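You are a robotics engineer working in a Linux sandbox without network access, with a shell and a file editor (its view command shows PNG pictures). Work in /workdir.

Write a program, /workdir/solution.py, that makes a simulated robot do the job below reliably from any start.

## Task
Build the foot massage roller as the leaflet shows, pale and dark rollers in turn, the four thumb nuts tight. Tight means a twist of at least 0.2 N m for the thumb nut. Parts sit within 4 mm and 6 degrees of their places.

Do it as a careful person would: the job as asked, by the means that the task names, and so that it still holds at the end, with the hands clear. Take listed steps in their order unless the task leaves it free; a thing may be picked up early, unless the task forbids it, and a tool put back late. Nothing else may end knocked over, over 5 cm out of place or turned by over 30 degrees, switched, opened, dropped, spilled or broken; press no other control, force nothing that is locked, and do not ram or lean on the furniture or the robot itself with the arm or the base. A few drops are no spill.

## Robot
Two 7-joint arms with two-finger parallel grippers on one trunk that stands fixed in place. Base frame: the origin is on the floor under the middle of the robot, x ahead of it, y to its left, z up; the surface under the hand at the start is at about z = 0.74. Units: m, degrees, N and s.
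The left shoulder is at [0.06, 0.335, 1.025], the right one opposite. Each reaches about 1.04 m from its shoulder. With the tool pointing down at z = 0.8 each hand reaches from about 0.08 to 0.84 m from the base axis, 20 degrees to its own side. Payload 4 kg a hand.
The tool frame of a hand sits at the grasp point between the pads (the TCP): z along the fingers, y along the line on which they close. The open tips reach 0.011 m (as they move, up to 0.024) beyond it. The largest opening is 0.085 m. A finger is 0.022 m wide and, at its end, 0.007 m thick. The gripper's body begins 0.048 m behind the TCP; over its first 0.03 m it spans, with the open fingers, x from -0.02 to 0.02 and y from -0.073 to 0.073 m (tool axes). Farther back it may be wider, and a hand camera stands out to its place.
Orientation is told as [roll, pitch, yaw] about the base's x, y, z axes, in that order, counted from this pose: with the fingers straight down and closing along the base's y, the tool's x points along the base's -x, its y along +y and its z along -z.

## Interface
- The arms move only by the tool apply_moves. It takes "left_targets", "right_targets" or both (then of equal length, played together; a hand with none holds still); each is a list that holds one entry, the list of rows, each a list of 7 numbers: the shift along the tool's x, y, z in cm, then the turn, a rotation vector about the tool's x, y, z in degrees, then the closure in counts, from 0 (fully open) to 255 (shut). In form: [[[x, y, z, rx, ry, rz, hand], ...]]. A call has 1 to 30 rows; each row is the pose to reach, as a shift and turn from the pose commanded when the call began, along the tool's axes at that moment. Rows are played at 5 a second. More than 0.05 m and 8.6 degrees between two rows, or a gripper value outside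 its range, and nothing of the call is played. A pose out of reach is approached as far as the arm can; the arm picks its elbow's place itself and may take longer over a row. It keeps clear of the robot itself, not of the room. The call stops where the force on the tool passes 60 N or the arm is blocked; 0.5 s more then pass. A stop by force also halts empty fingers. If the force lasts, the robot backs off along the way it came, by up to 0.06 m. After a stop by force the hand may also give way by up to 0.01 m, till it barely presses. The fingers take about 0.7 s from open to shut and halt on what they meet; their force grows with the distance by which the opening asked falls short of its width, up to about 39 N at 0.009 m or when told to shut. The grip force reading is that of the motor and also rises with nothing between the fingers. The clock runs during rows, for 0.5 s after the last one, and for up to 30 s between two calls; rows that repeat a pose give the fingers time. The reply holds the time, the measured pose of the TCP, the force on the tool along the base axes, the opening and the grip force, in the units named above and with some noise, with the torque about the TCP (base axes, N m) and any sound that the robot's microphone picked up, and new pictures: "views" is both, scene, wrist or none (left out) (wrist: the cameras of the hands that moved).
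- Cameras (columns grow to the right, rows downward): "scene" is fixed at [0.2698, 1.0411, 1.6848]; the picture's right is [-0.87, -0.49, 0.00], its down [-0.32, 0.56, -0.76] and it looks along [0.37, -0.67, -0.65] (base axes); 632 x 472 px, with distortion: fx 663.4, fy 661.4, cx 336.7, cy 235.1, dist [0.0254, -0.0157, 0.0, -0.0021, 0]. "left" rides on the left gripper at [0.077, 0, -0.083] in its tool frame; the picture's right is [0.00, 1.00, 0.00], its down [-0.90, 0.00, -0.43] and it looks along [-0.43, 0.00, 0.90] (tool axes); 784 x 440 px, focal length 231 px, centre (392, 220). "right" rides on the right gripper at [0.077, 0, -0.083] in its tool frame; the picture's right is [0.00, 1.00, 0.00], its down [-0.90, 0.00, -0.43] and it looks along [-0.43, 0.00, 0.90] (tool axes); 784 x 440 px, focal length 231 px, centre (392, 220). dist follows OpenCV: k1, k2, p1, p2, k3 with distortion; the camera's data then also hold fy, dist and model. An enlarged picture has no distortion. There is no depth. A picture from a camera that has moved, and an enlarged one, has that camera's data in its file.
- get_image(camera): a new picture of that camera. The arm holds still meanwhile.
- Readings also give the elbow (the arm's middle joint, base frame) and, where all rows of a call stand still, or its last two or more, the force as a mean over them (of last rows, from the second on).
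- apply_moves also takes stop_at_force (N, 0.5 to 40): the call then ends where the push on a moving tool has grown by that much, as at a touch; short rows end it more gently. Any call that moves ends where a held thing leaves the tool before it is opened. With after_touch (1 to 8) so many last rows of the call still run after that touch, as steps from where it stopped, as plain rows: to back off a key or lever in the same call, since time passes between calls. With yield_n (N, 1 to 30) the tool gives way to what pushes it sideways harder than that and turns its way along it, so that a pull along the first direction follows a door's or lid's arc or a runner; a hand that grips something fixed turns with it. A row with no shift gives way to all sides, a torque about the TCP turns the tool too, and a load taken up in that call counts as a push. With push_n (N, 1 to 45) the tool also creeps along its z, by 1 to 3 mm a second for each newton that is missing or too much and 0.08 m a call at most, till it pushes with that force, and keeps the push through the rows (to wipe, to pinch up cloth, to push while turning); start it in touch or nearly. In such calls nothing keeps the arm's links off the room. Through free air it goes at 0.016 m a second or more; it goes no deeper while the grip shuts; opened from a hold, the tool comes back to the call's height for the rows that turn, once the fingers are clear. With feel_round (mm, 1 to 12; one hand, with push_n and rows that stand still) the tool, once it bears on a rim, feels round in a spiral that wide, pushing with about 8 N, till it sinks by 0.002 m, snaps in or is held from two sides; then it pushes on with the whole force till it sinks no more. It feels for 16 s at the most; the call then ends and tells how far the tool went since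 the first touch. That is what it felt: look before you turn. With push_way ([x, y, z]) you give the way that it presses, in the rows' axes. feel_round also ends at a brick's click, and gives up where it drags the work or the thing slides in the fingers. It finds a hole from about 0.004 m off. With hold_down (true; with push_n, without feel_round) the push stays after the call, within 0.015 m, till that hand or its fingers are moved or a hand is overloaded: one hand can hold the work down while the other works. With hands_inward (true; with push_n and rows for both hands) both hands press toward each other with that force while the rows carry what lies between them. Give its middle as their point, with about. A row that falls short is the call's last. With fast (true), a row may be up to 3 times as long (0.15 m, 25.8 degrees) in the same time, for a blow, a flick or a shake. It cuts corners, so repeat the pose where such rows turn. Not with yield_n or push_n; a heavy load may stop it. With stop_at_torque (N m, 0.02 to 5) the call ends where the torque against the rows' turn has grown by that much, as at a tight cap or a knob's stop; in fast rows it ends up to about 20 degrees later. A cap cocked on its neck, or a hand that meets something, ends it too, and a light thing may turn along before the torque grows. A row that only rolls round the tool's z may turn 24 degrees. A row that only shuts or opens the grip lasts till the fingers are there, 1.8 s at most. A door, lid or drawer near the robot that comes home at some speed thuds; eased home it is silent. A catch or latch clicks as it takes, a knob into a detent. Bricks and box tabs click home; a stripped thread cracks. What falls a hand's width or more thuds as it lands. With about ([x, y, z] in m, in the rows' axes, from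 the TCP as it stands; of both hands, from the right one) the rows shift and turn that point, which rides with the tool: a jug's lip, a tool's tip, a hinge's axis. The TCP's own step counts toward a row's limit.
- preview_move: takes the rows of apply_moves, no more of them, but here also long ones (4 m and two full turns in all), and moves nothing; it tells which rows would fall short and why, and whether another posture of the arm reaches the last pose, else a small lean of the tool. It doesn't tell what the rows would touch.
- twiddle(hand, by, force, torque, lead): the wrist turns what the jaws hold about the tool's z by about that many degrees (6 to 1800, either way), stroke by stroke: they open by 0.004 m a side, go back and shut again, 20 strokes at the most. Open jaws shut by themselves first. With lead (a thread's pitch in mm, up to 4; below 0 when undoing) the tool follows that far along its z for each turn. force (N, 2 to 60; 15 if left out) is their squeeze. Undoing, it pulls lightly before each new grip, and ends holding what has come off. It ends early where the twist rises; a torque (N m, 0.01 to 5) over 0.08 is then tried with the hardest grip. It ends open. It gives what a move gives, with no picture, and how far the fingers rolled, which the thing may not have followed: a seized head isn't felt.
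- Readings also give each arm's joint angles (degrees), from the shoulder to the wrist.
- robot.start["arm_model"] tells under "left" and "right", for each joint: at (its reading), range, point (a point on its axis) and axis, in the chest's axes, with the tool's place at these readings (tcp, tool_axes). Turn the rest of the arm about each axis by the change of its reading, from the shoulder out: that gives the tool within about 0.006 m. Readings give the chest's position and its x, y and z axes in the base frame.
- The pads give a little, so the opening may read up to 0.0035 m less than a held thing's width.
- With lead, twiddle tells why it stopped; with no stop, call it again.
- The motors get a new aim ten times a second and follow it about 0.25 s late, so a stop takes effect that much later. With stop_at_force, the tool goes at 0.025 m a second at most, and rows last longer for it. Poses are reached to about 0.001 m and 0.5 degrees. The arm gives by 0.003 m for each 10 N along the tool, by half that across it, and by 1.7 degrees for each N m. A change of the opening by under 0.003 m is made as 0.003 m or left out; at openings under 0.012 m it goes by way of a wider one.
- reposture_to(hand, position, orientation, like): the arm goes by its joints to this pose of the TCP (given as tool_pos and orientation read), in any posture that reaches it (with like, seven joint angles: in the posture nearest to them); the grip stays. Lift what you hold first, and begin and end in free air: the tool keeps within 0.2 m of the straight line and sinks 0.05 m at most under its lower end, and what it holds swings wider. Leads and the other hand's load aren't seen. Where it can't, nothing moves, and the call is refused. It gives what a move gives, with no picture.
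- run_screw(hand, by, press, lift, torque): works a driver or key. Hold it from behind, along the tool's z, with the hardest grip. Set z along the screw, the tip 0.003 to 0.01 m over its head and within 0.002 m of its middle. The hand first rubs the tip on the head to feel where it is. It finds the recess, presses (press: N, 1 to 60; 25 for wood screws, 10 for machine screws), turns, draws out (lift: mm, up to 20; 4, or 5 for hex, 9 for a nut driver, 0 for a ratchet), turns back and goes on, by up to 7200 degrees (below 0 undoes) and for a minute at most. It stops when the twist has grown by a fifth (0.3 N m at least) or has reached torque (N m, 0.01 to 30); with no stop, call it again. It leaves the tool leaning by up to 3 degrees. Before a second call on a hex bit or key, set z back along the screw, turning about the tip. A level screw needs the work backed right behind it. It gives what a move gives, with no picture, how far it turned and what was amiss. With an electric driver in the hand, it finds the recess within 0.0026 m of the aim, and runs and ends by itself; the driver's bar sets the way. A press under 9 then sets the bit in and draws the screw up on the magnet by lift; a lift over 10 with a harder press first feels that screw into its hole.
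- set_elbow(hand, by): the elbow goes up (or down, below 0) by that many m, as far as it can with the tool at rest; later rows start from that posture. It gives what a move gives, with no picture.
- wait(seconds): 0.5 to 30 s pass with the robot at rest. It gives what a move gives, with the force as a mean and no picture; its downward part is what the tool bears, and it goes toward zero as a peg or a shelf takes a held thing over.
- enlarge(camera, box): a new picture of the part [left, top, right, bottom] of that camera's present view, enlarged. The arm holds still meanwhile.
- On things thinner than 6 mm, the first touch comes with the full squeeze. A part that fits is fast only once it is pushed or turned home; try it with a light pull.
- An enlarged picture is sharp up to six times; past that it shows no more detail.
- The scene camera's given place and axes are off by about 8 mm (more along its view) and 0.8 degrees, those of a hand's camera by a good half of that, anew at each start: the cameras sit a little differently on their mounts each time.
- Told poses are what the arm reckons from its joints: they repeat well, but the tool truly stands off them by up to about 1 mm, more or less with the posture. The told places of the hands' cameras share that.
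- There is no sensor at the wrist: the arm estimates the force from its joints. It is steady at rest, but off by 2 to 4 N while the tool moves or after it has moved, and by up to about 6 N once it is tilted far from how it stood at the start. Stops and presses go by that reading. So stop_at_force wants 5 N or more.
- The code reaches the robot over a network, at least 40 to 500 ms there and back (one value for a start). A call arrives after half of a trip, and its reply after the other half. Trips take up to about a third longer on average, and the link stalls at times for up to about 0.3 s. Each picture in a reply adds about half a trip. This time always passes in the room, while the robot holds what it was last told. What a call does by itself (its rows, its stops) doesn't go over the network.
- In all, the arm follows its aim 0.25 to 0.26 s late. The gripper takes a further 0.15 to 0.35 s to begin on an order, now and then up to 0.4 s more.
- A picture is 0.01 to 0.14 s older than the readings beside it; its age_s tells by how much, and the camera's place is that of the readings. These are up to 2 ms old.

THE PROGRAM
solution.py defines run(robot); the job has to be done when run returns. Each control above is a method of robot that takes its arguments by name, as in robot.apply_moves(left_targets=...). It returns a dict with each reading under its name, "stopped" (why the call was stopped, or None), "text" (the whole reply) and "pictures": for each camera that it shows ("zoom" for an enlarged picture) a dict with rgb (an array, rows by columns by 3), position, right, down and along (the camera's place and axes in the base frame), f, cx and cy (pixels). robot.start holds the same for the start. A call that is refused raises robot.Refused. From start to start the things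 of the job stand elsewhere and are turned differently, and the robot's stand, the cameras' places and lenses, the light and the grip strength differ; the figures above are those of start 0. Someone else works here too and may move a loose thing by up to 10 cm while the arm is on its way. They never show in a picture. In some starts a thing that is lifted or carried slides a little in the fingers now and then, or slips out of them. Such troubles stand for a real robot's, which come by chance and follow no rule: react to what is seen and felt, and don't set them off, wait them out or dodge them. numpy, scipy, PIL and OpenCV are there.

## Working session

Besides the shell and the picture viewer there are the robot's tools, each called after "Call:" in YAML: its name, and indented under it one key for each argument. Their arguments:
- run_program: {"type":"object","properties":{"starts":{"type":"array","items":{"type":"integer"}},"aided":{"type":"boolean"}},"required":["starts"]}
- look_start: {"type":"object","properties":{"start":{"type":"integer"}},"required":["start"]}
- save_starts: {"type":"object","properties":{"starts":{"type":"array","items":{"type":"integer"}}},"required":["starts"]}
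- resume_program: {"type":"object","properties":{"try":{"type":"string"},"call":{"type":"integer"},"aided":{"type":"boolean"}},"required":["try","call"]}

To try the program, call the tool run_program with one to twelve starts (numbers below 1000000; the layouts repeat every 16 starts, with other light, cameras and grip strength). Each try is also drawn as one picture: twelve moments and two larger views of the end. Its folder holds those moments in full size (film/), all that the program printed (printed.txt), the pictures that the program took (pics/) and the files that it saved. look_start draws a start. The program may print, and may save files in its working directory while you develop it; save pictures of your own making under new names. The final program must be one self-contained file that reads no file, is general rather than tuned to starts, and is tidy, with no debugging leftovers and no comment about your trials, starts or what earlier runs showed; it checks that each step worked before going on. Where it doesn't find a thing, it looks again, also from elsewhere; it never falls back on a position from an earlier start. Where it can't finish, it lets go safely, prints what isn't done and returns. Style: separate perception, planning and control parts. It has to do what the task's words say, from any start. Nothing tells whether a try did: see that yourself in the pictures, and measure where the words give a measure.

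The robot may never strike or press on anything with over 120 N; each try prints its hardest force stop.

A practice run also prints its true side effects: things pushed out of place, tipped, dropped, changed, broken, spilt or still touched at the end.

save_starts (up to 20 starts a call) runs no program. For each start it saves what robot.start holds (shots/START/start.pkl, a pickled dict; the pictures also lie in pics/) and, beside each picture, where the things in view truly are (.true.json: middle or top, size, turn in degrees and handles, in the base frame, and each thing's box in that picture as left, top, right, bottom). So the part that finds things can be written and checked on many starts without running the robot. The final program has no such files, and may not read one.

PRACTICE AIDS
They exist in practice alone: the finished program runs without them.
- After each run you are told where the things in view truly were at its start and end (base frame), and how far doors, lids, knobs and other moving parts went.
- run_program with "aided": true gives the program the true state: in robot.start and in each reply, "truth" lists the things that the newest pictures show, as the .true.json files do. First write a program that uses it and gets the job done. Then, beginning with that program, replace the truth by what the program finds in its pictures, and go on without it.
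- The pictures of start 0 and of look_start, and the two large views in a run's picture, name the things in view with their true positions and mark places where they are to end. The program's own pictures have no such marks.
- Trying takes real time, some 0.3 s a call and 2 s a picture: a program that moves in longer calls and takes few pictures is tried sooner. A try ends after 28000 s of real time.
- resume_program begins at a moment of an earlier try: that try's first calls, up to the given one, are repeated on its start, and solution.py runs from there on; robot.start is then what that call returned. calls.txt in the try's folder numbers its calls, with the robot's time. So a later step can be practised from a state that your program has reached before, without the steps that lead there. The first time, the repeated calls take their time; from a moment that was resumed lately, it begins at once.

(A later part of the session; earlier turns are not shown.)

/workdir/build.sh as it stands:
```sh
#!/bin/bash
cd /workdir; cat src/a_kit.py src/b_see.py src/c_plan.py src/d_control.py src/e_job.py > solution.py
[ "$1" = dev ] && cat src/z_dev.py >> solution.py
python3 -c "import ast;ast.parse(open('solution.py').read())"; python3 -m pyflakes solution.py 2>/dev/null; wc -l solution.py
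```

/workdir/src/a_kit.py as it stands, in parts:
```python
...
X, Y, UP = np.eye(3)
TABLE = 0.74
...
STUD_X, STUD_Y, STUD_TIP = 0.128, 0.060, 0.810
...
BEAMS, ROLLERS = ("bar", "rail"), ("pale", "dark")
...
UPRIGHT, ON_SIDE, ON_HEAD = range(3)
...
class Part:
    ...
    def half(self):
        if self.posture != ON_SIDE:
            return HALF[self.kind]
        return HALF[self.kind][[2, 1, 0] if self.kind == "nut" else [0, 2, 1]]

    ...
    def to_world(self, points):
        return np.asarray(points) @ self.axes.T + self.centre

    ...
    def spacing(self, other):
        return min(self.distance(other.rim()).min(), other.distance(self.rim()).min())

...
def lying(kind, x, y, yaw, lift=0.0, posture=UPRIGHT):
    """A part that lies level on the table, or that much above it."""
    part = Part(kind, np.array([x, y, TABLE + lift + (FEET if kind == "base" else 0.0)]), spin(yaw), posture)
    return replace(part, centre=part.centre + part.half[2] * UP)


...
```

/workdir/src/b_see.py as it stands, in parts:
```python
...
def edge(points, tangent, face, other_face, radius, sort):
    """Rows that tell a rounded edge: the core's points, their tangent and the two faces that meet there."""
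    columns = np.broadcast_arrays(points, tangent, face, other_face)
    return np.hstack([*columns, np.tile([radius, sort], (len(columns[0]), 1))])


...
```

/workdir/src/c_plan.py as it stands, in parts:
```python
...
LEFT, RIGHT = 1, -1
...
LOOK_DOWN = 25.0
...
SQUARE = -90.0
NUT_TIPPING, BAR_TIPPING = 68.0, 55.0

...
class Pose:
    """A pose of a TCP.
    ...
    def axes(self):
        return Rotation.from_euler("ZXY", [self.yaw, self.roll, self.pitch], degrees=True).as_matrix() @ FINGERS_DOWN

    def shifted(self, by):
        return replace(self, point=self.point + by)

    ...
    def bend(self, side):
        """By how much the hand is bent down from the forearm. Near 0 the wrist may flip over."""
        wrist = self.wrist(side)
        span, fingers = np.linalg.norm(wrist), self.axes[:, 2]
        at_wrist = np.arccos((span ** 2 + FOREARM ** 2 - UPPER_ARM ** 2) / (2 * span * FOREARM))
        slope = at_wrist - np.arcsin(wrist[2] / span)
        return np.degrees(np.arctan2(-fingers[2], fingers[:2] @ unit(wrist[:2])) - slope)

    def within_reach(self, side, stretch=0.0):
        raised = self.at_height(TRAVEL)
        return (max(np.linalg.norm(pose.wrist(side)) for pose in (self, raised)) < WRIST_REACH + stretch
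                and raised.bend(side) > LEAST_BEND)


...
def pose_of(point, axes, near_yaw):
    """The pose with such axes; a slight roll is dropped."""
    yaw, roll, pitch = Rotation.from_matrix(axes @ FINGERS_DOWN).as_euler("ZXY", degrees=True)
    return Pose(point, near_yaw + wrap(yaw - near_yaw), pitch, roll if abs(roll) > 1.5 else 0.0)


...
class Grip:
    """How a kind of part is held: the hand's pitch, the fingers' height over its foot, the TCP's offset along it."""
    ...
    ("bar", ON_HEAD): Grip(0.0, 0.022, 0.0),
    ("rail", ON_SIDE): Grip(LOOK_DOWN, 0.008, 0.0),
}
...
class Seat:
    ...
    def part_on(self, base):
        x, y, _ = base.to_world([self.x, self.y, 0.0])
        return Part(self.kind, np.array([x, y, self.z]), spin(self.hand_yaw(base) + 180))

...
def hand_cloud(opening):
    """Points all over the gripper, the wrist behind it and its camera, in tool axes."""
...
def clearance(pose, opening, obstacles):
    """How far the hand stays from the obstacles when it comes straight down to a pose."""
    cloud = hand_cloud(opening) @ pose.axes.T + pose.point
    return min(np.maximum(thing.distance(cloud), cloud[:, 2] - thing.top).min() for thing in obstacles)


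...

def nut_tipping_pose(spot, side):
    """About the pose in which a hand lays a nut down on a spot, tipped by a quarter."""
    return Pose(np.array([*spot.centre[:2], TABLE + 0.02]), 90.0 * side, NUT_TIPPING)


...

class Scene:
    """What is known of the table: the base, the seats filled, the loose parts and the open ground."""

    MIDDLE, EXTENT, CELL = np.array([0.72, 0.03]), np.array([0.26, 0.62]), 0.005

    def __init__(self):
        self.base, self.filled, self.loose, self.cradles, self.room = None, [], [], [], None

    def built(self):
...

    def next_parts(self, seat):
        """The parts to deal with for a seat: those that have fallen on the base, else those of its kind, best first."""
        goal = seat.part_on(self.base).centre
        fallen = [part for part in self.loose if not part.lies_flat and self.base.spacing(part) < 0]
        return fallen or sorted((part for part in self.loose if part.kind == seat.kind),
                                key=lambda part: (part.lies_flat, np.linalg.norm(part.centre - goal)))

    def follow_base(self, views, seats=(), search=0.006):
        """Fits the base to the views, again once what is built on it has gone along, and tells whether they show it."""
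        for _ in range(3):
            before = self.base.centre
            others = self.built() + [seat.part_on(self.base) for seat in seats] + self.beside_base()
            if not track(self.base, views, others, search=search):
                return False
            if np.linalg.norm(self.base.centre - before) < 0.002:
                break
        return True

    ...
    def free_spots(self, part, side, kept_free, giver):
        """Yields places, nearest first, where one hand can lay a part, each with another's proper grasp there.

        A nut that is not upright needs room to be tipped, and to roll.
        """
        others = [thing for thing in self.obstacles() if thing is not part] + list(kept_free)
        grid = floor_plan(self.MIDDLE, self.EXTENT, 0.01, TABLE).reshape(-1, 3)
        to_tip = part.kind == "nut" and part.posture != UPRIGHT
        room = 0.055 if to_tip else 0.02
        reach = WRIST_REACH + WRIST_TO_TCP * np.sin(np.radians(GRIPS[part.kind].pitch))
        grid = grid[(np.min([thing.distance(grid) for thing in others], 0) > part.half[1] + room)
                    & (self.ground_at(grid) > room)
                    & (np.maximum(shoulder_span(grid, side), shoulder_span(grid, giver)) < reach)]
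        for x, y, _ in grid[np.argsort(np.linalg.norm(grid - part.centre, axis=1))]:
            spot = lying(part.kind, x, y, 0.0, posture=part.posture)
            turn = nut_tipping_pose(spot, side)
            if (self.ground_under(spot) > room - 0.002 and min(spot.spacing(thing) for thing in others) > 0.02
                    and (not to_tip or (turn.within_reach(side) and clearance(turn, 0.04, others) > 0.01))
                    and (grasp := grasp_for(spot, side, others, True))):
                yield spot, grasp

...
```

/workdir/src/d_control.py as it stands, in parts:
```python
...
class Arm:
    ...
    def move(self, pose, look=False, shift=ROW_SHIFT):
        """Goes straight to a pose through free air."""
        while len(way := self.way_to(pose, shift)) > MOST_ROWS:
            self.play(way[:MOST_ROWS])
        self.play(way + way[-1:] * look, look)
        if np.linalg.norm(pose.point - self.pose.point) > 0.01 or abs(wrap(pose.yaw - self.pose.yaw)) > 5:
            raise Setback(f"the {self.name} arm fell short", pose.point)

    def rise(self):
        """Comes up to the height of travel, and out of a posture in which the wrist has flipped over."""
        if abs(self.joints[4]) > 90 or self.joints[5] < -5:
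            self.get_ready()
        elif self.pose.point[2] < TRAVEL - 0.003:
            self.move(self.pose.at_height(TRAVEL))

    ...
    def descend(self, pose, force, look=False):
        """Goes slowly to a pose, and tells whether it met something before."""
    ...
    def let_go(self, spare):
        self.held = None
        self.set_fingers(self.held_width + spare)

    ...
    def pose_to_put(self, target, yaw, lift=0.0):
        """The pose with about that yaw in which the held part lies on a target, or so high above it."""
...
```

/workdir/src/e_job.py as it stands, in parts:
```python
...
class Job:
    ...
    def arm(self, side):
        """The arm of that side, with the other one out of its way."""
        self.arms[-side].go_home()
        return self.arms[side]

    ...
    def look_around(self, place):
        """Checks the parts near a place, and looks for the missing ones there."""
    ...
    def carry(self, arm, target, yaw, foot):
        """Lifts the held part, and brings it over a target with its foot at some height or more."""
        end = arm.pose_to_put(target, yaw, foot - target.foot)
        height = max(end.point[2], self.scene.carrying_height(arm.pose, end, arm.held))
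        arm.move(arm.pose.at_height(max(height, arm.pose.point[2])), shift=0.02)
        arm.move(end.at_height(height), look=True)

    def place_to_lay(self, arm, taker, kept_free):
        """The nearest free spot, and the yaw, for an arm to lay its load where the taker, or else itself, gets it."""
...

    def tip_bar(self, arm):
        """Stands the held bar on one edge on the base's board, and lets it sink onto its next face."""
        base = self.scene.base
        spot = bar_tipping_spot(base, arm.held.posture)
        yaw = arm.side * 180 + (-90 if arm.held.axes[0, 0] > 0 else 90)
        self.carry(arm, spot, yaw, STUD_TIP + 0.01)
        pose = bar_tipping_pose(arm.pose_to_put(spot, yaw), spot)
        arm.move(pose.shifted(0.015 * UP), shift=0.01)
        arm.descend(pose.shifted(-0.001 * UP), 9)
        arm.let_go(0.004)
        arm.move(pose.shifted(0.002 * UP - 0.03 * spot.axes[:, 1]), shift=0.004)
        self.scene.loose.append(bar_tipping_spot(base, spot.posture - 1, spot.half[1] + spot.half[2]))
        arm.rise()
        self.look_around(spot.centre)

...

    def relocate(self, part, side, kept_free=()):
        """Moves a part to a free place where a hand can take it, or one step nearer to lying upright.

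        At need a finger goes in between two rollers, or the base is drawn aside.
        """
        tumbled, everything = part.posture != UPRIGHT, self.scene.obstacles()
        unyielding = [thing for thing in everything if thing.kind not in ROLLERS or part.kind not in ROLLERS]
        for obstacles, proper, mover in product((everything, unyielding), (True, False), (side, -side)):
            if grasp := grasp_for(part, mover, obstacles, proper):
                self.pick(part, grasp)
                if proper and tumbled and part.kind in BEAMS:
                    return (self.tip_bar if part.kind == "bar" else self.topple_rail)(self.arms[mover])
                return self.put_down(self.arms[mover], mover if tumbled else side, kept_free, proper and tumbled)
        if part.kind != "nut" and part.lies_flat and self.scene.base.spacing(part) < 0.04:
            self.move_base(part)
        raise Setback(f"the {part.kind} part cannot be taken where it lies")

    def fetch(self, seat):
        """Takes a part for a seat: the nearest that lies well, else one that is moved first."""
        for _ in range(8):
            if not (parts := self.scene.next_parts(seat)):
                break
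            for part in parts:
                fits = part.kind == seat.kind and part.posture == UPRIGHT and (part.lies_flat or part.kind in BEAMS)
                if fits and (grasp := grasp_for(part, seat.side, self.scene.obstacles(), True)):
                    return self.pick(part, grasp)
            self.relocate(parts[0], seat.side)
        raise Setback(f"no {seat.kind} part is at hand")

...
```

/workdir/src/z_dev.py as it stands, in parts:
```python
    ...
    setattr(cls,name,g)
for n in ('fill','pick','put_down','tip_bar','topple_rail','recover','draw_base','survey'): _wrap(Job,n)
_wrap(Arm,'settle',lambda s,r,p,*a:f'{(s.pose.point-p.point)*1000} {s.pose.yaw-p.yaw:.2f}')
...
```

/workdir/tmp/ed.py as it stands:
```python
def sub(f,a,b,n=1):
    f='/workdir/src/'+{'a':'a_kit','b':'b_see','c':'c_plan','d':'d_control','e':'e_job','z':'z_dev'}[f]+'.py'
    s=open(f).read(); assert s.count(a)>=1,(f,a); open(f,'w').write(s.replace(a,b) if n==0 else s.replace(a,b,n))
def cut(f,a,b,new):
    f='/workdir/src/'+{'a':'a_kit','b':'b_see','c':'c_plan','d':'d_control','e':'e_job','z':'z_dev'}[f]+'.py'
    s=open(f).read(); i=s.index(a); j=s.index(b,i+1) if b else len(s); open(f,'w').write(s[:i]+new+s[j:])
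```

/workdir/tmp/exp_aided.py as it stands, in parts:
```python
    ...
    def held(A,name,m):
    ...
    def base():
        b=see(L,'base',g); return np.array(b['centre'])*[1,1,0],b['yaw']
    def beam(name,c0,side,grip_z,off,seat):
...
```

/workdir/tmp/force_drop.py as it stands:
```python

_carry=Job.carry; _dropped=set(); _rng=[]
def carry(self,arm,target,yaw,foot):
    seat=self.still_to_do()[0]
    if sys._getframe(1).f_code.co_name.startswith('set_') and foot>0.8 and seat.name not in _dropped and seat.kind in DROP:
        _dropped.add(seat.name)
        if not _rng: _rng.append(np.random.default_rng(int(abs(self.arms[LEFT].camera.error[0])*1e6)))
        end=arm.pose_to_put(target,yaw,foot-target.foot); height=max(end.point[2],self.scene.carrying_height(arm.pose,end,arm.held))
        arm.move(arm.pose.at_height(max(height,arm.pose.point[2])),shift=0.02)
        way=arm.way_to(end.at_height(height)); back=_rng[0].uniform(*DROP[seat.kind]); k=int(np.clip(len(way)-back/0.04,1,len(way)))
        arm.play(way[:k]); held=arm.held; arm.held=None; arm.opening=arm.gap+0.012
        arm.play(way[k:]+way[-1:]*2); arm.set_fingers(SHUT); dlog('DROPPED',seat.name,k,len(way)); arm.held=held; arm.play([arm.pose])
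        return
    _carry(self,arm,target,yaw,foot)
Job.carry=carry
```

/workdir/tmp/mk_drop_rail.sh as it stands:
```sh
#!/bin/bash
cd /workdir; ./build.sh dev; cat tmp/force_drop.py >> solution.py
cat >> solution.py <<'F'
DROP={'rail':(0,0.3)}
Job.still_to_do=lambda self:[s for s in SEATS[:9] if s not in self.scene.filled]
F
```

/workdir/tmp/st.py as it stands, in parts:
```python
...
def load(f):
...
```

```bash
cd /workdir/tmp; python3 - <<'E'
from ed import *
sub('c','NUT_TIPPING, BAR_TIPPING = 68.0, 55.0','NUT_TIPPING, BAR_TIPPING, RAIL_TIPPING = 68.0, 55.0, 42.0')
sub('c','("rail", ON_SIDE): Grip(LOOK_DOWN, 0.008, 0.0),','("rail", ON_SIDE): Grip(0.0, 0.013, 0.0),')
cut('c','def nut_tipping_pose(','class Scene:','''def beam_tipping_pose(pose, beam, angle):
    """The pose of a hand that holds a lying bar or rail, once it has tipped it by an angle on one edge."""
    edge_point = beam.to_world(-beam.half * [0, np.sign(angle), 1])
    turn = Rotation.from_rotvec(angle * beam.axes[:, 0], degrees=True).as_matrix()
    return pose_of(edge_point + turn @ (pose.point - edge_point), turn @ pose.axes, pose.yaw)


def tipped_beam(beam, angle):
    """A bar or rail as it lies on its next face."""
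    x, y, _ = beam.to_world(-np.sign(angle) * beam.half[1:].sum() * Y)
    return lying(beam.kind, x, y, beam.yaw, beam.foot - TABLE, beam.posture - 1)


def bar_tipping_spot(base, posture):
    """A bar on the middle of the base's board, where there is room under the hand to tip it towards the robot."""
    x, y, _ = base.to_world(0.005 * Y)
    return lying("bar", x, y, base.yaw, base.top - TABLE, posture)


def can_tip(spot, side, obstacles):
    """Whether a hand has reach and room to tip a nut or rail on a spot of the table."""
    pose = Pose(np.array([*spot.centre[:2], TABLE + 0.02]), 90.0 * side, NUT_TIPPING)
    if spot.kind == "rail":
        over = Pose(spot.centre + 0.025 * UP, 180.0 * side, 0.0)
        pose = beam_tipping_pose(over, spot, -side * RAIL_TIPPING).shifted(0.02 * side * Y)
    return pose.within_reach(side) and clearance(pose, 0.04, obstacles) > 0.01


''')
sub('c','''        A nut that is not upright needs room to be tipped, and to roll.
''','''        A nut or rail that is not upright needs room to be tipped.
''')
sub('c','to_tip = part.kind == "nut" and part.posture != UPRIGHT','to_tip = part.kind != "bar" and part.posture != UPRIGHT')
sub('c','''            turn = nut_tipping_pose(spot, side)
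''','')
sub('c','''                    and (not to_tip or (turn.within_reach(side) and clearance(turn, 0.04, others) > 0.01))
''','''                    and (not to_tip or can_tip(spot, side, others))
''')
cut('c','    def next_parts(','    def follow_base(','''    def next_parts(self, seat):
        """The parts to deal with for a seat, best first: those that lie askew in its way, else those of its kind."""
        goal = seat.part_on(self.base).centre
        askew = [part for part in self.loose
                 if not part.lies_flat and (part.kind == seat.kind or self.base.spacing(part) < 0)]
        return sorted(askew or (part for part in self.loose if part.kind == seat.kind),
                      key=lambda part: (part.kind != seat.kind, np.linalg.norm(part.centre - goal)))

''')
cut('e','    def tip_bar(','    def relocate(','''    def tip_beam(self, arm):
        """Stands the held bar or rail on one edge beyond its balance, and lets it sink onto its next face."""
        if arm.held.kind == "bar":
            spot, angle = bar_tipping_spot(self.scene.base, arm.held.posture), BAR_TIPPING
            yaw = arm.side * 180 + (-90 if arm.held.axes[0, 0] > 0 else 90)
        else:
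            (spot, yaw), angle = self.place_to_lay(arm, arm.side, ()), -arm.side * RAIL_TIPPING
        self.carry(arm, spot, yaw, STUD_TIP + 0.01)
        pose = beam_tipping_pose(arm.pose_to_put(spot, yaw), spot, angle)
        arm.move(pose.shifted(0.015 * UP), shift=0.01)
        arm.descend(pose.shifted(-0.001 * UP), 9)
        arm.let_go(0.004)
        arm.move(pose.shifted(0.002 * UP - 0.03 * np.sign(angle) * spot.axes[:, 1]), shift=0.004)
        self.scene.loose.append(tipped_beam(spot, angle))
        arm.rise()
        self.look_around(spot.centre)

''')
sub('e','return (self.tip_bar if part.kind == "bar" else self.topple_rail)(self.arms[mover])','return self.tip_beam(self.arms[mover])')
sub('e','part.posture == UPRIGHT and (part.lies_flat or part.kind in BEAMS)','part.posture == UPRIGHT and part.lies_flat')
sub('z',"'tip_bar','topple_rail'","'tip_beam'")
E
cd ..; ./build.sh dev; cat > tmp/t64.py <<'E'
from st import *
for n in ('046_start208_332','046_start208_540'):
    s,V,m,r,T=load(f'stock/{n}.pkl')
    for p in (lying('rail',0.73,0.27,0,posture=1),lying('rail',0.70,0.05,-80,0.05,posture=1)):
        for k,(spot,g) in zip(range(2),s.free_spots(p,LEFT,(),LEFT)):
            print(spot.centre*1000,g.yaw,g.pitch); pose=beam_tipping_pose(g.pose(spot),spot,-RAIL_TIPPING); print('  ',pose.point*1000,pose.angles,pose.bend(LEFT),(hand_cloud(0.016)@pose.axes.T+pose.point)[:,2].min()-TABLE, tipped_beam(spot,-42).centre*1000)
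E
cd tmp; python3 t64.py
```

```text
1831 solution.py
[730. 270. 751.] 180.0 0.0
   [730.  296.3 771.5] [180.   0.  42.] 77.28874251738142 0.003638707273976416 [730. 287. 746.]
[720. 270. 751.] 180.0 0.0
   [720.  296.3 771.5] [180.   0.  42.] 74.9338316890212 0.003638707273976416 [720. 287. 746.]
[710. 270. 751.] 180.0 0.0
   [710.  296.3 771.5] [180.   0.  42.] 72.78452362060777 0.003638707273976416 [710. 287. 746.]
[720. 270. 751.] 180.0 0.0
   [720.  296.3 771.5] [180.   0.  42.] 74.9338316890212 0.003638707273976416 [720. 287. 746.]
[730. 270. 751.] 180.0 0.0
   [730.  296.3 771.5] [180.   0.  42.] 77.28874251738142 0.003638707273976416 [730. 287. 746.]
[720. 270. 751.] 180.0 0.0
   [720.  296.3 771.5] [180.   0.  42.] 74.9338316890212 0.003638707273976416 [720. 287. 746.]
[710. 270. 751.] 180.0 0.0
   [710.  296.3 771.5] [180.   0.  42.] 72.78452362060777 0.003638707273976416 [710. 287. 746.]
[720. 270. 751.] 180.0 0.0
   [720.  296.3 771.5] [180.   0.  42.] 74.9338316890212 0.003638707273976416 [720. 287. 746.]
```

```bash
cd /workdir; tmp/mk_drop_rail.sh
```

```text
1831 solution.py
```

Call:
run_program:
  starts: [202,207,208,209,211]
  aided: true

```text
start 202: the program ran to its end; ended at 705 s after 346 calls; force stops 0; side effects: none; picture: runs/047_start202/film.png
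truly, at the start (base frame, m): roller base middle [0.738, 0.033, 0.775], turned -82.0 degrees; notched bar middle [0.74, 0.247, 0.755], turned -11.0 degrees; top rail middle [0.722, 0.389, 0.746], turned 0.0 degrees; notched bar middle [0.719, 0.324, 0.755], turned 4.0 degrees; top rail middle [0.75, 0.459, 0.746], turned -13.0 degrees; ribbed roller middle [0.781, -0.17, 0.762], turned -93.0 degrees; studded roller middle [0.773, -0.32, 0.762], turned -93.0 degrees; ribbed roller middle [0.778, -0.22, 0.762], turned -93.0 degrees; studded roller middle [0.77, -0.37, 0.762], turned -93.0 degrees; ribbed roller middle [0.775, -0.27, 0.762], turned -93.0 degrees; thumb nut middle [0.575, 0.161, 0.747], turned 169.0 degrees; thumb nut middle [0.597, 0.063, 0.747], turned -175.0 degrees; thumb nut middle [0.6, 0.01, 0.747], turned -179.0 degrees; thumb nut middle [0.549, 0.044, 0.747], turned -175.0 degrees; roller rest middle [0.775, -0.27, 0.746], turned -93.0 degrees
truly, at the end (base frame, m): roller base middle [0.66, 0.03, 0.775], turned -90.0 degrees; notched bar middle [0.721, 0.03, 0.773], turned -90.0 degrees; top rail middle [0.601, 0.031, 0.794], turned -90.0 degrees; notched bar middle [0.601, 0.03, 0.773], turned -90.0 degrees; top rail middle [0.72, 0.03, 0.794], turned -90.0 degrees; ribbed roller middle [0.662, 0.131, 0.782], turned -90.0 degrees; studded roller middle [0.662, 0.08, 0.782], turned -90.0 degrees; ribbed roller middle [0.661, 0.03, 0.782], turned -90.0 degrees; studded roller middle [0.66, -0.02, 0.782], turned -90.0 degrees; ribbed roller middle [0.66, -0.07, 0.782], turned -90.0 degrees; thumb nut middle [0.55, 0.159, 0.747], turned -163.0 degrees; thumb nut middle [0.55, 0.099, 0.747], turned -144.0 degrees; thumb nut middle [0.55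, -0.01, 0.747], turned 151.0 degrees; thumb nut middle [0.549, 0.044, 0.747], turned -175.0 degrees; roller rest middle [0.775, -0.27, 0.746], turned -93.0 degrees
far rail: the rail part slipped out
near rail: the rail part slipped out
The foot massage roller is built.
clock 705 calls 346 cpu 41

start 207: the program ran to its end; ended at 969 s after 469 calls; force stops 0; side effects: none; picture: runs/047_start207/film.png
truly, at the start (base frame, m): roller base middle [0.798, 0.05, 0.775], turned -84.0 degrees; notched bar middle [0.753, 0.267, 0.755], turned 4.0 degrees; top rail middle [0.736, 0.384, 0.746], turned -2.0 degrees; notched bar middle [0.73, 0.336, 0.755], turned 0.0 degrees; top rail middle [0.683, 0.456, 0.746], turned -12.0 degrees; ribbed roller middle [0.603, -0.171, 0.762], turned -60.0 degrees; studded roller middle [0.679, -0.3, 0.762], turned -60.0 degrees; ribbed roller middle [0.628, -0.214, 0.762], turned -60.0 degrees; studded roller middle [0.704, -0.343, 0.762], turned -60.0 degrees; ribbed roller middle [0.654, -0.257, 0.762], turned -60.0 degrees; thumb nut middle [0.611, 0.198, 0.747], turned 147.0 degrees; thumb nut middle [0.671, 0.08, 0.747], turned 174.0 degrees; thumb nut middle [0.603, 0.004, 0.747], turned -164.0 degrees; thumb nut middle [0.646, -0.066, 0.747], turned 158.0 degrees; roller rest middle [0.654, -0.257, 0.746], turned -60.0 degrees
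truly, at the end (base frame, m): roller base middle [0.65, 0.049, 0.775], turned -90.0 degrees; notched bar middle [0.711, 0.048, 0.773], turned -90.0 degrees; top rail middle [0.759, 0.068, 0.746], turned -90.0 degrees; notched bar middle [0.59, 0.049, 0.773], turned -91.0 degrees; top rail middle [0.71, 0.049, 0.794], turned -91.0 degrees; ribbed roller middle [0.65, 0.148, 0.782], turned -91.0 degrees; studded roller middle [0.651, 0.098, 0.782], turned -91.0 degrees; ribbed roller middle [0.65, 0.049, 0.782], turned -91.0 degrees; studded roller middle [0.649, -0.002, 0.782], turned -91.0 degrees; ribbed roller middle [0.65, -0.052, 0.782], turned -90.0 degrees; thumb nut middle [0.571, 0.228, 0.747], turned 147.0 degrees; thumb nut middle [0.541, 0.079, 0.747], turned -156.0 degrees; thumb nut middle [0.54, 0.001, 0.747], turned 166.0 degrees; thumb nut middle [0.69, -0.139, 0.747], turned 159.0 degrees; roller rest middle [0.654, -0.257, 0.746], turned -60.0 degrees
near bar: the bar part is not where it was
far rail: the rail part slipped out
near rail: the rail part cannot be taken where it lies
near rail: the rail part cannot be taken where it lies
near rail: the rail part cannot be taken where it lies
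near rail: the rail part cannot be taken where it lies
near rail: the rail part cannot be taken where it lies
near rail: the rail part cannot be taken where it lies
near rail: the rail part cannot be taken where it lies
Not done: near rail.
clock 969 calls 469 cpu 65

start 208: the program ran to its end; ended at 733 s after 372 calls; force stops 0; side effects: none; picture: runs/047_start208/film.png
truly, at the start (base frame, m): roller base middle [0.767, 0.057, 0.775], turned -82.0 degrees; notched bar middle [0.675, 0.272, 0.755], turned -2.0 degrees; top rail middle [0.735, 0.387, 0.746], turned 1.0 degrees; notched bar middle [0.678, 0.333, 0.755], turned -1.0 degrees; top rail middle [0.72, 0.475, 0.746], turned -10.0 degrees; ribbed roller middle [0.714, -0.171, 0.762], turned -68.0 degrees; studded roller middle [0.771, -0.31, 0.762], turned -68.0 degrees; ribbed roller middle [0.733, -0.217, 0.762], turned -68.0 degrees; studded roller middle [0.789, -0.356, 0.762], turned -68.0 degrees; ribbed roller middle [0.752, -0.264, 0.762], turned -68.0 degrees; thumb nut middle [0.594, 0.151, 0.747], turned -168.0 degrees; thumb nut middle [0.632, 0.067, 0.747], turned 177.0 degrees; thumb nut middle [0.604, 0.01, 0.747], turned -162.0 degrees; thumb nut middle [0.545, 0.075, 0.747], turned -159.0 degrees
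truly, at the end (base frame, m): roller base middle [0.652, 0.06, 0.775], turned -90.0 degrees; notched bar middle [0.713, 0.06, 0.773], turned -90.0 degrees; top rail middle [0.713, 0.059, 0.794], turned -90.0 degrees; notched bar middle [0.592, 0.059, 0.773], turned -90.0 degrees; top rail middle [0.592, 0.059, 0.794], turned -90.0 degrees; ribbed roller middle [0.652, 0.159, 0.782], turned -90.0 degrees; studded roller middle [0.652, 0.109, 0.782], turned -89.0 degrees; ribbed roller middle [0.652, 0.059, 0.782], turned -89.0 degrees; studded roller middle [0.652, 0.009, 0.782], turned -90.0 degrees; ribbed roller middle [0.651, -0.041, 0.782], turned -90.0 degrees; thumb nut middle [0.54, 0.149, 0.747], turned -135.0 degrees; thumb nut middle [0.54, -0.05, 0.747], turned -153.0 degrees; thumb nut middle [0.542, 0.012, 0.747], turned 166.0 degrees; thumb nut middle [0.545, 0.075, 0.747], turned -159.0 degrees; roller rest middle [0.752, -0.264, 0.746], turned -68.0 degrees
far bar: the nut lies otherwise than it seemed
far bar: the nut lies otherwise than it seemed
far rail: the rail part slipped out
far rail: the fingers did not shut on the rail part
near rail: the rail part is not where it was
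near rail: the rail part slipped out
near rail: the rail part is not where it was
The foot massage roller is built.
clock 733 calls 372 cpu 55

start 209: the program ran to its end; ended at 723 s after 373 calls; force stops 0; side effects: none; picture: runs/047_start209/film.png
truly, at the start (base frame, m): roller base middle [0.77, 0.065, 0.775], turned -100.0 degrees; notched bar middle [0.73, 0.262, 0.755], turned 1.0 degrees; top rail middle [0.767, 0.387, 0.746], turned 0.0 degrees; notched bar middle [0.773, 0.32, 0.755], turned 3.0 degrees; top rail middle [0.693, 0.471, 0.746], turned 2.0 degrees; ribbed roller middle [0.633, -0.151, 0.762], turned -65.0 degrees; studded roller middle [0.695, -0.287, 0.762], turned -65.0 degrees; ribbed roller middle [0.653, -0.196, 0.762], turned -65.0 degrees; studded roller middle [0.716, -0.332, 0.762], turned -65.0 degrees; ribbed roller middle [0.674, -0.242, 0.762], turned -65.0 degrees; thumb nut middle [0.605, 0.198, 0.747], turned 163.0 degrees; thumb nut middle [0.611, 0.126, 0.747], turned -179.0 degrees; thumb nut middle [0.591, 0.064, 0.747], turned 148.0 degrees; thumb nut middle [0.586, -0.04, 0.747], turned 176.0 degrees; roller rest middle [0.674, -0.242, 0.746], turned -65.0 degrees
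truly, at the end (base frame, m): roller base middle [0.65, 0.061, 0.775], turned -90.0 degrees; notched bar middle [0.711, 0.06, 0.773], turned -90.0 degrees; top rail middle [0.711, 0.061, 0.794], turned -90.0 degrees; notched bar middle [0.591, 0.06, 0.773], turned -90.0 degrees; top rail middle [0.59, 0.06, 0.794], turned -90.0 degrees; ribbed roller middle [0.651, 0.16, 0.782], turned -90.0 degrees; studded roller middle [0.651, 0.11, 0.782], turned -90.0 degrees; ribbed roller middle [0.651, 0.06, 0.782], turned -90.0 degrees; studded roller middle [0.651, 0.01, 0.782], turned -90.0 degrees; ribbed roller middle [0.651, -0.04, 0.782], turned -90.0 degrees; thumb nut middle [0.541, 0.199, 0.747], turned 179.0 degrees; thumb nut middle [0.55, 0.25, 0.747], turned -134.0 degrees; thumb nut middle [0.54, 0.1, 0.747], turned 178.0 degrees; thumb nut middle [0.541, 0.04, 0.747], turned 141.0 degrees; roller rest middle [0.674, -0.242, 0.746], turned -65.0 degrees
far bar: the nut part is not where it was
pale roller in notch 3: the pale part slipped out
far rail: the rail part slipped out
near rail: the rail part slipped out
The foot massage roller is built.
clock 723 calls 373 cpu 44

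start 211: the program ran to its end; ended at 1280 s after 484 calls; force stops 0; side effects: none; picture: runs/047_start211/film.png
truly, at the start (base frame, m): roller base middle [0.759, 0.071, 0.775], turned -97.0 degrees; notched bar middle [0.704, 0.268, 0.755], turned 4.0 degrees; top rail middle [0.738, 0.372, 0.746], turned 2.0 degrees; notched bar middle [0.73, 0.315, 0.755], turned 0.0 degrees; top rail middle [0.678, 0.437, 0.746], turned 8.0 degrees; ribbed roller middle [0.694, -0.156, 0.762], turned -88.0 degrees; studded roller middle [0.699, -0.305, 0.762], turned -88.0 degrees; ribbed roller middle [0.696, -0.205, 0.762], turned -88.0 degrees; studded roller middle [0.7, -0.355, 0.762], turned -88.0 degrees; ribbed roller middle [0.697, -0.255, 0.762], turned -88.0 degrees; thumb nut middle [0.565, 0.129, 0.747], turned 149.0 degrees; thumb nut middle [0.617, 0.139, 0.747], turned -159.0 degrees; thumb nut middle [0.604, 0.03, 0.747], turned 157.0 degrees; thumb nut middle [0.61, -0.029, 0.747], turned -168.0 degrees; roller rest middle [0.697, -0.255, 0.746], turned -88.0 degrees
truly, at the end (base frame, m): roller base middle [0.65, 0.06, 0.775], turned -90.0 degrees; notched bar middle [0.71, 0.06, 0.773], turned -90.0 degrees; top rail middle [0.634, 0.16, 0.803], turned -53.0 degrees; notched bar middle [0.59, 0.061, 0.773], turned -90.0 degrees; top rail middle [0.71, 0.059, 0.794], turned -90.0 degrees; ribbed roller middle [0.65, 0.16, 0.782], turned -90.0 degrees; studded roller middle [0.651, 0.11, 0.782], turned -91.0 degrees; ribbed roller middle [0.65, 0.06, 0.782], turned -90.0 degrees; studded roller middle [0.65, 0.01, 0.782], turned -91.0 degrees; ribbed roller middle [0.65, -0.04, 0.782], turned -90.0 degrees; thumb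 nut middle [0.54, 0.13, 0.747], turned 179.0 degrees; thumb nut middle [0.54, 0.18, 0.747], turned -105.0 degrees; thumb nut middle [0.54, 0.03, 0.747], turned 128.0 degrees; thumb nut middle [0.54, -0.03, 0.747], turned 163.0 degrees; roller rest middle [0.697, -0.255, 0.746], turned -88.0 degrees
far bar: the nut part slipped out
pale roller in notch 3: the pale part slipped out
pale roller in notch 5: the pale part slipped out
far rail: the rail part slipped out
near rail: the rail part is not where it was
near rail: the rail part is not where it was
near rail: the rail part is not where it was
near rail: the rail part is not where it was
near rail: the rail part slipped out
near rail: no rail part is at hand
near rail: no rail part is at hand
Not done: near rail.
clock 1280 calls 484 cpu 143
```

```bash
cd /workdir; grep -c tip_beam runs/047*/log.txt; for s in 207 211 ; do echo "== $s"; grep -v -E "follow_base|inspect|settle|find_base|review nut|apply_m" runs/047_start$s/log.txt | awk '/DROPPED/{f=1} f' | cut -c1-150 | head -$([ $s = 207 ] && echo 30 || echo 85); done
```

```text
runs/047_start202/log.txt:0
runs/047_start207/log.txt:0
runs/047_start208/log.txt:0
runs/047_start209/log.txt:0
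runs/047_start211/log.txt:1
== 207
#267 t507 DROPPED far rail 12 13
#268 t508 recover the rail part slipped out
#274 t518   discover rail ok [759.5  69.2 745.4] tilt 0.1 sup 0.90 moved [-0.  0. -0.] px 0.0 err[ 0.5  1.2 -0.6] dyaw 0.4 truetilt 180
#274 t518   discover rail ok [759.4  69.1 746. ] tilt 0.0 sup 0.89 moved [ 0.1 -0.1 -0. ] px 0.1 err[ 0.4  1.1 -0. ] dyaw 0.5 truetilt 180
#274 t518 fill far rail
#277 t526 pick rail[681.6 456.9 746.4] -12 Grasp(side=1, grip=Grip(pitch=25.0, rise=0.002, offset=0.022), yaw=np.float64(168.36251940675393), pitch=25
#278 t530   pick rail ok [681.9 456.7 746.4] tilt 0.1 sup 1.00 moved [ 0.4 -0.1 -0. ] px 0.5 err[-1.1  0.7  0.4] dyaw 0.3 truetilt 0
#279 t531   pick rail ok [681.6 456.8 746.4] tilt 0.1 sup 1.00 moved [-0.3  0.1 -0. ] px 0.8 err[-1.4  0.8  0.4] dyaw 0.4 truetilt 0
#280 t533   pick rail ok [681.6 456.6 746.4] tilt 0.1 sup 1.00 moved [ 0.  -0.2  0. ] px 0.7 err[-1.4  0.6  0.4] dyaw 0.3 truetilt 0
#281 t535   pick rail ok [681.4 457.  746.4] tilt 0.1 sup 0.99 moved [-0.3  0.4  0. ] px 1.0 err[-1.6  0.   0.4] dyaw 0.4 truetilt 0
#283 t540   check_load rail ok [710.6  47.1 836.3] tilt 0.5 sup 0.85 moved [ 0.9 -0.2  0.6] px 1.3 err[-0.4  1.1  0.3] dyaw 0.5 truetilt 0
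#284 t541   check_load rail ok [711.4  47.7 820.9] tilt 0.3 sup 0.82 moved [ 0.7 -0.1  0.2] px 1.1 err[0.4 0.7 0.9] dyaw 0.5 truetilt 0
#296 t565   seated rail ok [710.3  49.4 793.7] tilt 0.1 sup 0.88 moved [-0.9 -1.1 -0.3] px 1.9 err[ 0.3  1.4 -0.3] dyaw 0.6 truetilt 0
#296 t565 fill near rail
#300 t574 draw_base base[650.  50. 750.] -90
#311 t599 recover the rail part cannot be taken where it lies
#311 t599 survey
#321 t620   review rail ok [760.1  68.6 744. ] tilt 0.0 sup 0.94 moved [ 0. -0.  0.] px 0.0 err[ 1.1  0.6 -2. ] dyaw 0.4 truetilt 180
#321 t620 fill near rail
#326 t635 draw_base base[650.  50. 750.] -90
#337 t657 recover the rail part cannot be taken where it lies
#337 t657 survey
#347 t678   review rail ok [760.2  68.5 744. ] tilt 0.0 sup 0.97 moved [-0. -0. -0.] px 0.0 err[ 1.2  0.5 -2. ] dyaw 0.4 truetilt 180
#347 t678 fill near rail
#352 t694 draw_base base[650.  50. 750.] -90
#363 t716 recover the rail part cannot be taken where it lies
#363 t716 survey
#373 t738   review rail ok [760.1  68.5 744.2] tilt 0.0 sup 0.96 moved [-0. -0.  0.] px 0.0 err[ 1.1  0.5 -1.8] dyaw 0.4 truetilt 180
#373 t738 fill near rail
#378 t755 draw_base base[650.  50. 750.] -90
== 211
#295 t712 DROPPED far rail 8 14
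#296 t713 recover the rail part slipped out
#302 t728    bar posture 0 -> 1 [706.4 169.1 798.8] -59 err[-0.6  1.1 -0.2] dyaw -0.6 truetilt 90
#302 t728   discover rail ok [706.4 169.1 798.8] tilt 0.3 sup 0.98 moved [-0. -0.  0.] px 0.0 err[-0.6  1.1 -0.2] dyaw -0.6 truetilt 90
#302 t728 fill far rail
#305 t738 pick rail[706.4 169.1 798.8] -59 Grasp(side=1, grip=Grip(pitch=25.0, rise=0.002, offset=0.022), yaw=np.float64(121.39374531502827), pitch=25
#306 t741   pick rail ok [706.4 168.7 798.8] tilt 0.3 sup 1.00 moved [ 0.3 -0.3 -0. ] px 0.5 err[-0.6  0.7 -0.2] dyaw -0.5 truetilt 90
#307 t743   pick rail ok [706.6 168.5 798.8] tilt 0.3 sup 1.00 moved [0.3 0.1 0. ] px 0.5 err[-0.4  0.5 -0.2] dyaw -0.5 truetilt 90
#308 t746   pick rail ok [706.9 168.2 798.8] tilt 0.3 sup 1.00 moved [0.4 0.1 0. ] px 0.9 err[-0.1  0.2 -0.2] dyaw -0.5 truetilt 90
#312 t752   pick rail ok [707.1 168.3 798.8] tilt 0.3 sup 1.00 moved [0.1 0.3 0. ] px 0.7 err[ 0.1 -0.7 -0.2] dyaw 0.2 truetilt 90
#312 t752 put_down left   
#314 t756   check_load rail ok [710.1 269.9 840.5] tilt 0.7 sup 1.00 moved [-0.   0.1 -0.6] px 3.7 err[ 0.1 -0.1 -0.5] dyaw 0.2 truetilt 90
#316 t764 pick rail[677.8 437.5 746. ] 8 Grasp(side=1, grip=Grip(pitch=25.0, rise=0.002, offset=0.022), yaw=np.float64(188.45622839290562), pitch=25.0
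#318 t768   pick rail ok [678.  436.9 746. ] tilt 0.0 sup 0.99 moved [ 0.  -0.7 -0. ] px 0.9 err[-0.  -0.1  0. ] dyaw 0.4 truetilt 0
#319 t770   pick rail ok [677.2 436.5 746. ] tilt 0.0 sup 1.00 moved [-0.8 -0.2 -0. ] px 1.5 err[-0.8 -0.5  0. ] dyaw 0.4 truetilt 0
#320 t772   pick rail ok [677.3 436.7 746. ] tilt 0.0 sup 1.00 moved [0.2 0.2 0. ] px 0.6 err[-0.7 -0.3  0. ] dyaw 0.4 truetilt 0
#324 t778   pick rail ok [677.4 437.1 746. ] tilt 0.0 sup 1.00 moved [0.1 0.4 0. ] px 1.7 err[-0.6  0.1  0. ] dyaw -0.4 truetilt 0
#326 t784   check_load rail ok [710.3  59.1 837.9] tilt 0.7 sup 0.88 moved [ 0.2 -0.2  1.4] px 0.2 err[0.3 0.1 1.9] dyaw -0.1 truetilt 0
#327 t786   check_load rail ok [709.7  60.5 820.6] tilt 0.6 sup 0.84 moved [-0.  -0.2 -0.6] px 0.9 err[-0.3  0.5 -0.4] dyaw -0.1 truetilt 0
#336 t804   seated rail ok [710.   59.9 793.6] tilt 0.2 sup 0.86 moved [ 0.  -0.4 -0.4] px 1.1 err[-0.   0.9 -0.4] dyaw -0.0 truetilt 0
#336 t804 fill near rail
#339 t811 pick rail[710. 270. 751.] 0 Grasp(side=1, grip=Grip(pitch=0.0, rise=0.013, offset=0.0), yaw=np.float64(180.21625534287134), pitch=0.0, shift
#340 t815   pick rail ok [711.3 270.  751. ] tilt 0.0 sup 1.00 moved [1.3 0.  0. ] px 2.8 err[1.3 0.  0. ] dyaw 0.2 truetilt 90
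#341 t817   pick rail ok [711.9 269.7 751. ] tilt 0.0 sup 1.00 moved [ 0.6 -0.3  0. ] px 2.5 err[ 1.9 -0.3  0. ] dyaw 0.2 truetilt 90
#342 t820   pick rail FAIL [715.9 270.  751. ] tilt 0.0 sup 0.20 moved [4.  0.2 0. ] px 23.8 err[ 5.9 -0.   0. ] dyaw 0.2 truetilt 90
#342 t820 recover the rail part is not where it was
#347 t830    bar posture 1 -> 1 [710.  269.9 750.8] 0 err[-0.  -0.1 -0.2] dyaw 0.2 truetilt 90
#347 t830   review rail ok [710.  269.9 750.8] tilt 0.1 sup 0.98 moved [-0.  0. -0.] px 0.0 err[-0.  -0.1 -0.2] dyaw 0.2 truetilt 90
#347 t830 fill near rail
#350 t839 pick rail[710.  269.9 750.8] 0 Grasp(side=1, grip=Grip(pitch=0.0, rise=0.013, offset=0.0), yaw=np.float64(180.20569927881778), pitch=0.0, sh
#351 t843   pick rail ok [710.8 269.7 750.8] tilt 0.1 sup 1.00 moved [ 0.8 -0.3  0. ] px 1.8 err[ 0.8 -0.3 -0.2] dyaw 0.2 truetilt 90
#352 t845   pick rail ok [710.7 269.5 750.8] tilt 0.1 sup 1.00 moved [-0.1 -0.1  0. ] px 0.7 err[ 0.7 -0.5 -0.2] dyaw 0.2 truetilt 90
#353 t848   pick rail FAIL [718.8 269.6 750.8] tilt 0.1 sup 0.20 moved [8.1 0.1 0. ] px 51.6 err[ 8.8 -0.4 -0.2] dyaw 0.2 truetilt 90
#353 t848 recover the rail part is not where it was
#358 t859    bar posture 1 -> 1 [710.  269.9 750.7] 0 err[ 0.  -0.1 -0.3] dyaw 0.2 truetilt 90
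#358 t859   review rail ok [710.  269.9 750.7] tilt 0.0 sup 0.99 moved [-0. -0.  0.] px 0.0 err[ 0.  -0.1 -0.3] dyaw 0.2 truetilt 90
#358 t859 fill near rail
#361 t867 pick rail[710.  269.9 750.7] 0 Grasp(side=1, grip=Grip(pitch=0.0, rise=0.013, offset=0.0), yaw=np.float64(180.22138043550814), pitch=0.0, sh
#362 t872   pick rail ok [710.3 269.8 750.7] tilt 0.0 sup 1.00 moved [ 0.2 -0.1  0. ] px 0.5 err[ 0.3 -0.2 -0.3] dyaw 0.2 truetilt 90
#363 t874   pick rail ok [710.6 269.7 750.7] tilt 0.0 sup 1.00 moved [ 0.3 -0.1  0. ] px 1.3 err[ 0.6 -0.3 -0.3] dyaw 0.2 truetilt 90
#364 t877   pick rail FAIL [720.4 269.9 750.7] tilt 0.0 sup 0.20 moved [9.8 0.2 0. ] px 64.9 err[10.4 -0.1 -0.3] dyaw 0.2 truetilt 90
#364 t877 recover the rail part is not where it was
#369 t887    bar posture 1 -> 1 [710.  270.  750.5] 0 err[ 0.  -0.  -0.5] dyaw 0.2 truetilt 90
#369 t887   review rail ok [710.  270.  750.5] tilt 0.1 sup 0.98 moved [-0.  0. -0.] px 0.0 err[ 0.  -0.  -0.5] dyaw 0.2 truetilt 90
#369 t887 fill near rail
#372 t896 pick rail[710.  270.  750.5] 0 Grasp(side=1, grip=Grip(pitch=0.0, rise=0.013, offset=0.0), yaw=np.float64(180.2097680852917), pitch=0.0, shi
#373 t901   pick rail ok [710.6 269.9 750.5] tilt 0.1 sup 1.00 moved [ 0.5 -0.1  0. ] px 1.2 err[ 0.6 -0.1 -0.5] dyaw 0.2 truetilt 90
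#374 t903   pick rail ok [709.6 269.9 750.5] tilt 0.1 sup 1.00 moved [-1.  0.  0.] px 3.9 err[-0.4 -0.1 -0.5] dyaw 0.2 truetilt 90
#375 t906   pick rail FAIL [724.9 269.8 750.5] tilt 0.1 sup 0.20 moved [15.4 -0.2  0. ] px 102.7 err[14.9 -0.2 -0.5] dyaw 0.2 truetilt 90
#375 t906 recover the rail part is not where it was
#380 t917    bar posture 1 -> 1 [709.9 269.9 751.3] 0 err[-0.1 -0.1  0.3] dyaw 0.2 truetilt 90
#380 t917   review rail ok [709.8 269.9 751.3] tilt 0.1 sup 0.98 moved [-0.  0.  0.] px 0.0 err[-0.2 -0.1  0.3] dyaw 0.2 truetilt 90
#380 t917 fill near rail
#383 t926 pick rail[709.8 269.9 751.3] 0 Grasp(side=1, grip=Grip(pitch=0.0, rise=0.013, offset=0.0), yaw=np.float64(180.22337457227817), pitch=0.0, sh
#384 t930   pick rail ok [711.4 269.8 751.3] tilt 0.1 sup 1.00 moved [ 1.6 -0.1 -0. ] px 3.5 err[ 1.4 -0.2  0.3] dyaw 0.2 truetilt 90
#385 t932   pick rail ok [711.5 269.7 751.3] tilt 0.1 sup 1.00 moved [ 0.1 -0.1 -0. ] px 0.5 err[ 1.5 -0.3  0.3] dyaw 0.2 truetilt 90
#386 t935   pick rail ok [704.9 269.7 751.3] tilt 0.1 sup 1.00 moved [-6.6  0.  -0. ] px 38.6 err[-5.1 -0.3  0.3] dyaw 0.2 truetilt 90
#389 t940   pick rail FAIL [706.6 269.4 751.3] tilt 0.1 sup 0.20 moved [ 1.7 -0.4  0. ] px 10.2 err[-3.4 -0.6  0.3] dyaw 0.3 truetilt 90
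#389 t940 tip_beam left
#400 t964   review rail ok [704.5 285.5 746.3] tilt 0.1 sup 0.86 moved [ 0. -0. -0.] px 0.0 err[-0.5  0.5  0.3] dyaw 0.1 truetilt 0
#400 t964 pick rail[704.5 285.5 746.3] 0 Grasp(side=1, grip=Grip(pitch=25.0, rise=0.002, offset=0.022), yaw=np.float64(180.10217755860134), pitch=25.0
#401 t967   pick rail ok [704.8 285.1 746.3] tilt 0.1 sup 0.98 moved [ 0.3 -0.4 -0. ] px 0.5 err[-0.2  0.1  0.3] dyaw 0.1 truetilt 0
#402 t969   pick rail ok [704.3 285.1 746.3] tilt 0.1 sup 1.00 moved [-0.4  0.1 -0. ] px 0.8 err[-0.7  0.1  0.3] dyaw 0.1 truetilt 0
#403 t971   pick rail ok [704.  285.3 746.3] tilt 0.1 sup 1.00 moved [-0.3  0.1 -0. ] px 0.7 err[-1.   0.3  0.3] dyaw 0.1 truetilt 0
#405 t974   pick rail ok [703.8 285.9 746.3] tilt 0.1 sup 0.97 moved [-0.1  0.6 -0. ] px 1.6 err[-1.2 -0.1  0.3] dyaw 0.2 truetilt 0
#409 t984 DROPPED near rail 6 13
#410 t985 recover the rail part slipped out
#416 t998    bar posture 0 -> 1 [724.1  67.3 750.3] -86 err[ 14.1   8.3 -43.7] dyaw 3.7 truetilt 0
#416 t998   discover rail ok [723.2  67.  751. ] tilt 15.9 sup 1.00 moved [ 0.1 -0.8  0.7] px 1.1 err[ 13.2   8.  -43. ] dyaw 3.3 truetilt 0
#416 t998    bar posture 0 -> 1 [721.3  61.8 768.2] -87 err[ 11.3   2.8 -25.8] dyaw 2.5 truetilt 0
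#416 t998   discover rail ok [721.9  61.5 770. ] tilt 8.0 sup 1.00 moved [0.1 0.6 1.9] px 2.9 err[ 11.9   2.5 -24. ] dyaw 2.8 truetilt 0
#416 t998   discover rail ok [633.9 160.9 802.3] tilt 2.3 sup 0.94 moved [ 0.2  0.  -0. ] px 0.2 err[-0.1  0.9 -0.7] dyaw -0.1 truetilt 3
#416 t998    bar posture 0 -> 1 [716.   58.9 787.1] -89 err[ 6.  -0.1 -6.9] dyaw 0.6 truetilt 0
#416 t998   discover rail ok [715.8  58.9 787.5] tilt 0.9 sup 0.92 moved [-0.1 -0.2  0.4] px 0.3 err[ 5.8 -0.1 -6.5] dyaw 0.5 truetilt 0
#416 t998    bar posture 0 -> 1 [619.4 187.2 796.3] -56 err[-14.6  27.2  -6.7] dyaw -3.4 truetilt 3
#416 t998 survey
#425 t1031    bar posture 0 -> 1 [714.3  84.2 758.8] -90 err[  4.3  25.2 -35.2] dyaw -0.5 truetilt 0
#425 t1031    bar posture 0 -> 1 [715.6  58.8 767.4] -90 err[  5.6  -0.2 -26.6] dyaw -0.5 truetilt 0
#425 t1031   discover rail ok [716.2  58.8 767.2] tilt 11.3 sup 0.92 moved [ 0.   0.6 -0.2] px 0.0 err[  6.2  -0.2 -26.8] dyaw -0.8 truetilt 0
#425 t1031    bar posture 0 -> 1 [715.4  59.9 789.3] -90 err[ 5.4  0.9 -4.7] dyaw -0.1 truetilt 0
#425 t1031   discover rail ok [715.8  59.4 789.4] tilt 0.3 sup 0.79 moved [0.5 0.5 0.2] px 1.2 err[ 5.8  0.4 -4.6] dyaw 0.2 truetilt 0
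#425 t1031    bar posture 0 -> 1 [ 968.7 -119.7  786.9] 82 err[ 258.7 -178.7   -7.1] dyaw -8.4 truetilt 0
#435 t1074    bar posture 0 -> 1 [724.5  75.2 770.3] -96 err[ 14.5  16.2 -23.7] dyaw -6.2 truetilt 0
#435 t1074   discover rail ok [725.1  75.  769.3] tilt 12.3 sup 0.66 moved [-0.1  0.6 -0.9] px 0.2 err[ 15.1  16.  -24.7] dyaw -6.5 truetilt 0
#435 t1074    bar posture 0 -> 1 [717.8  59.6 780.3] -91 err[  7.8   0.6 -13.7] dyaw -1.3 truetilt 0
```

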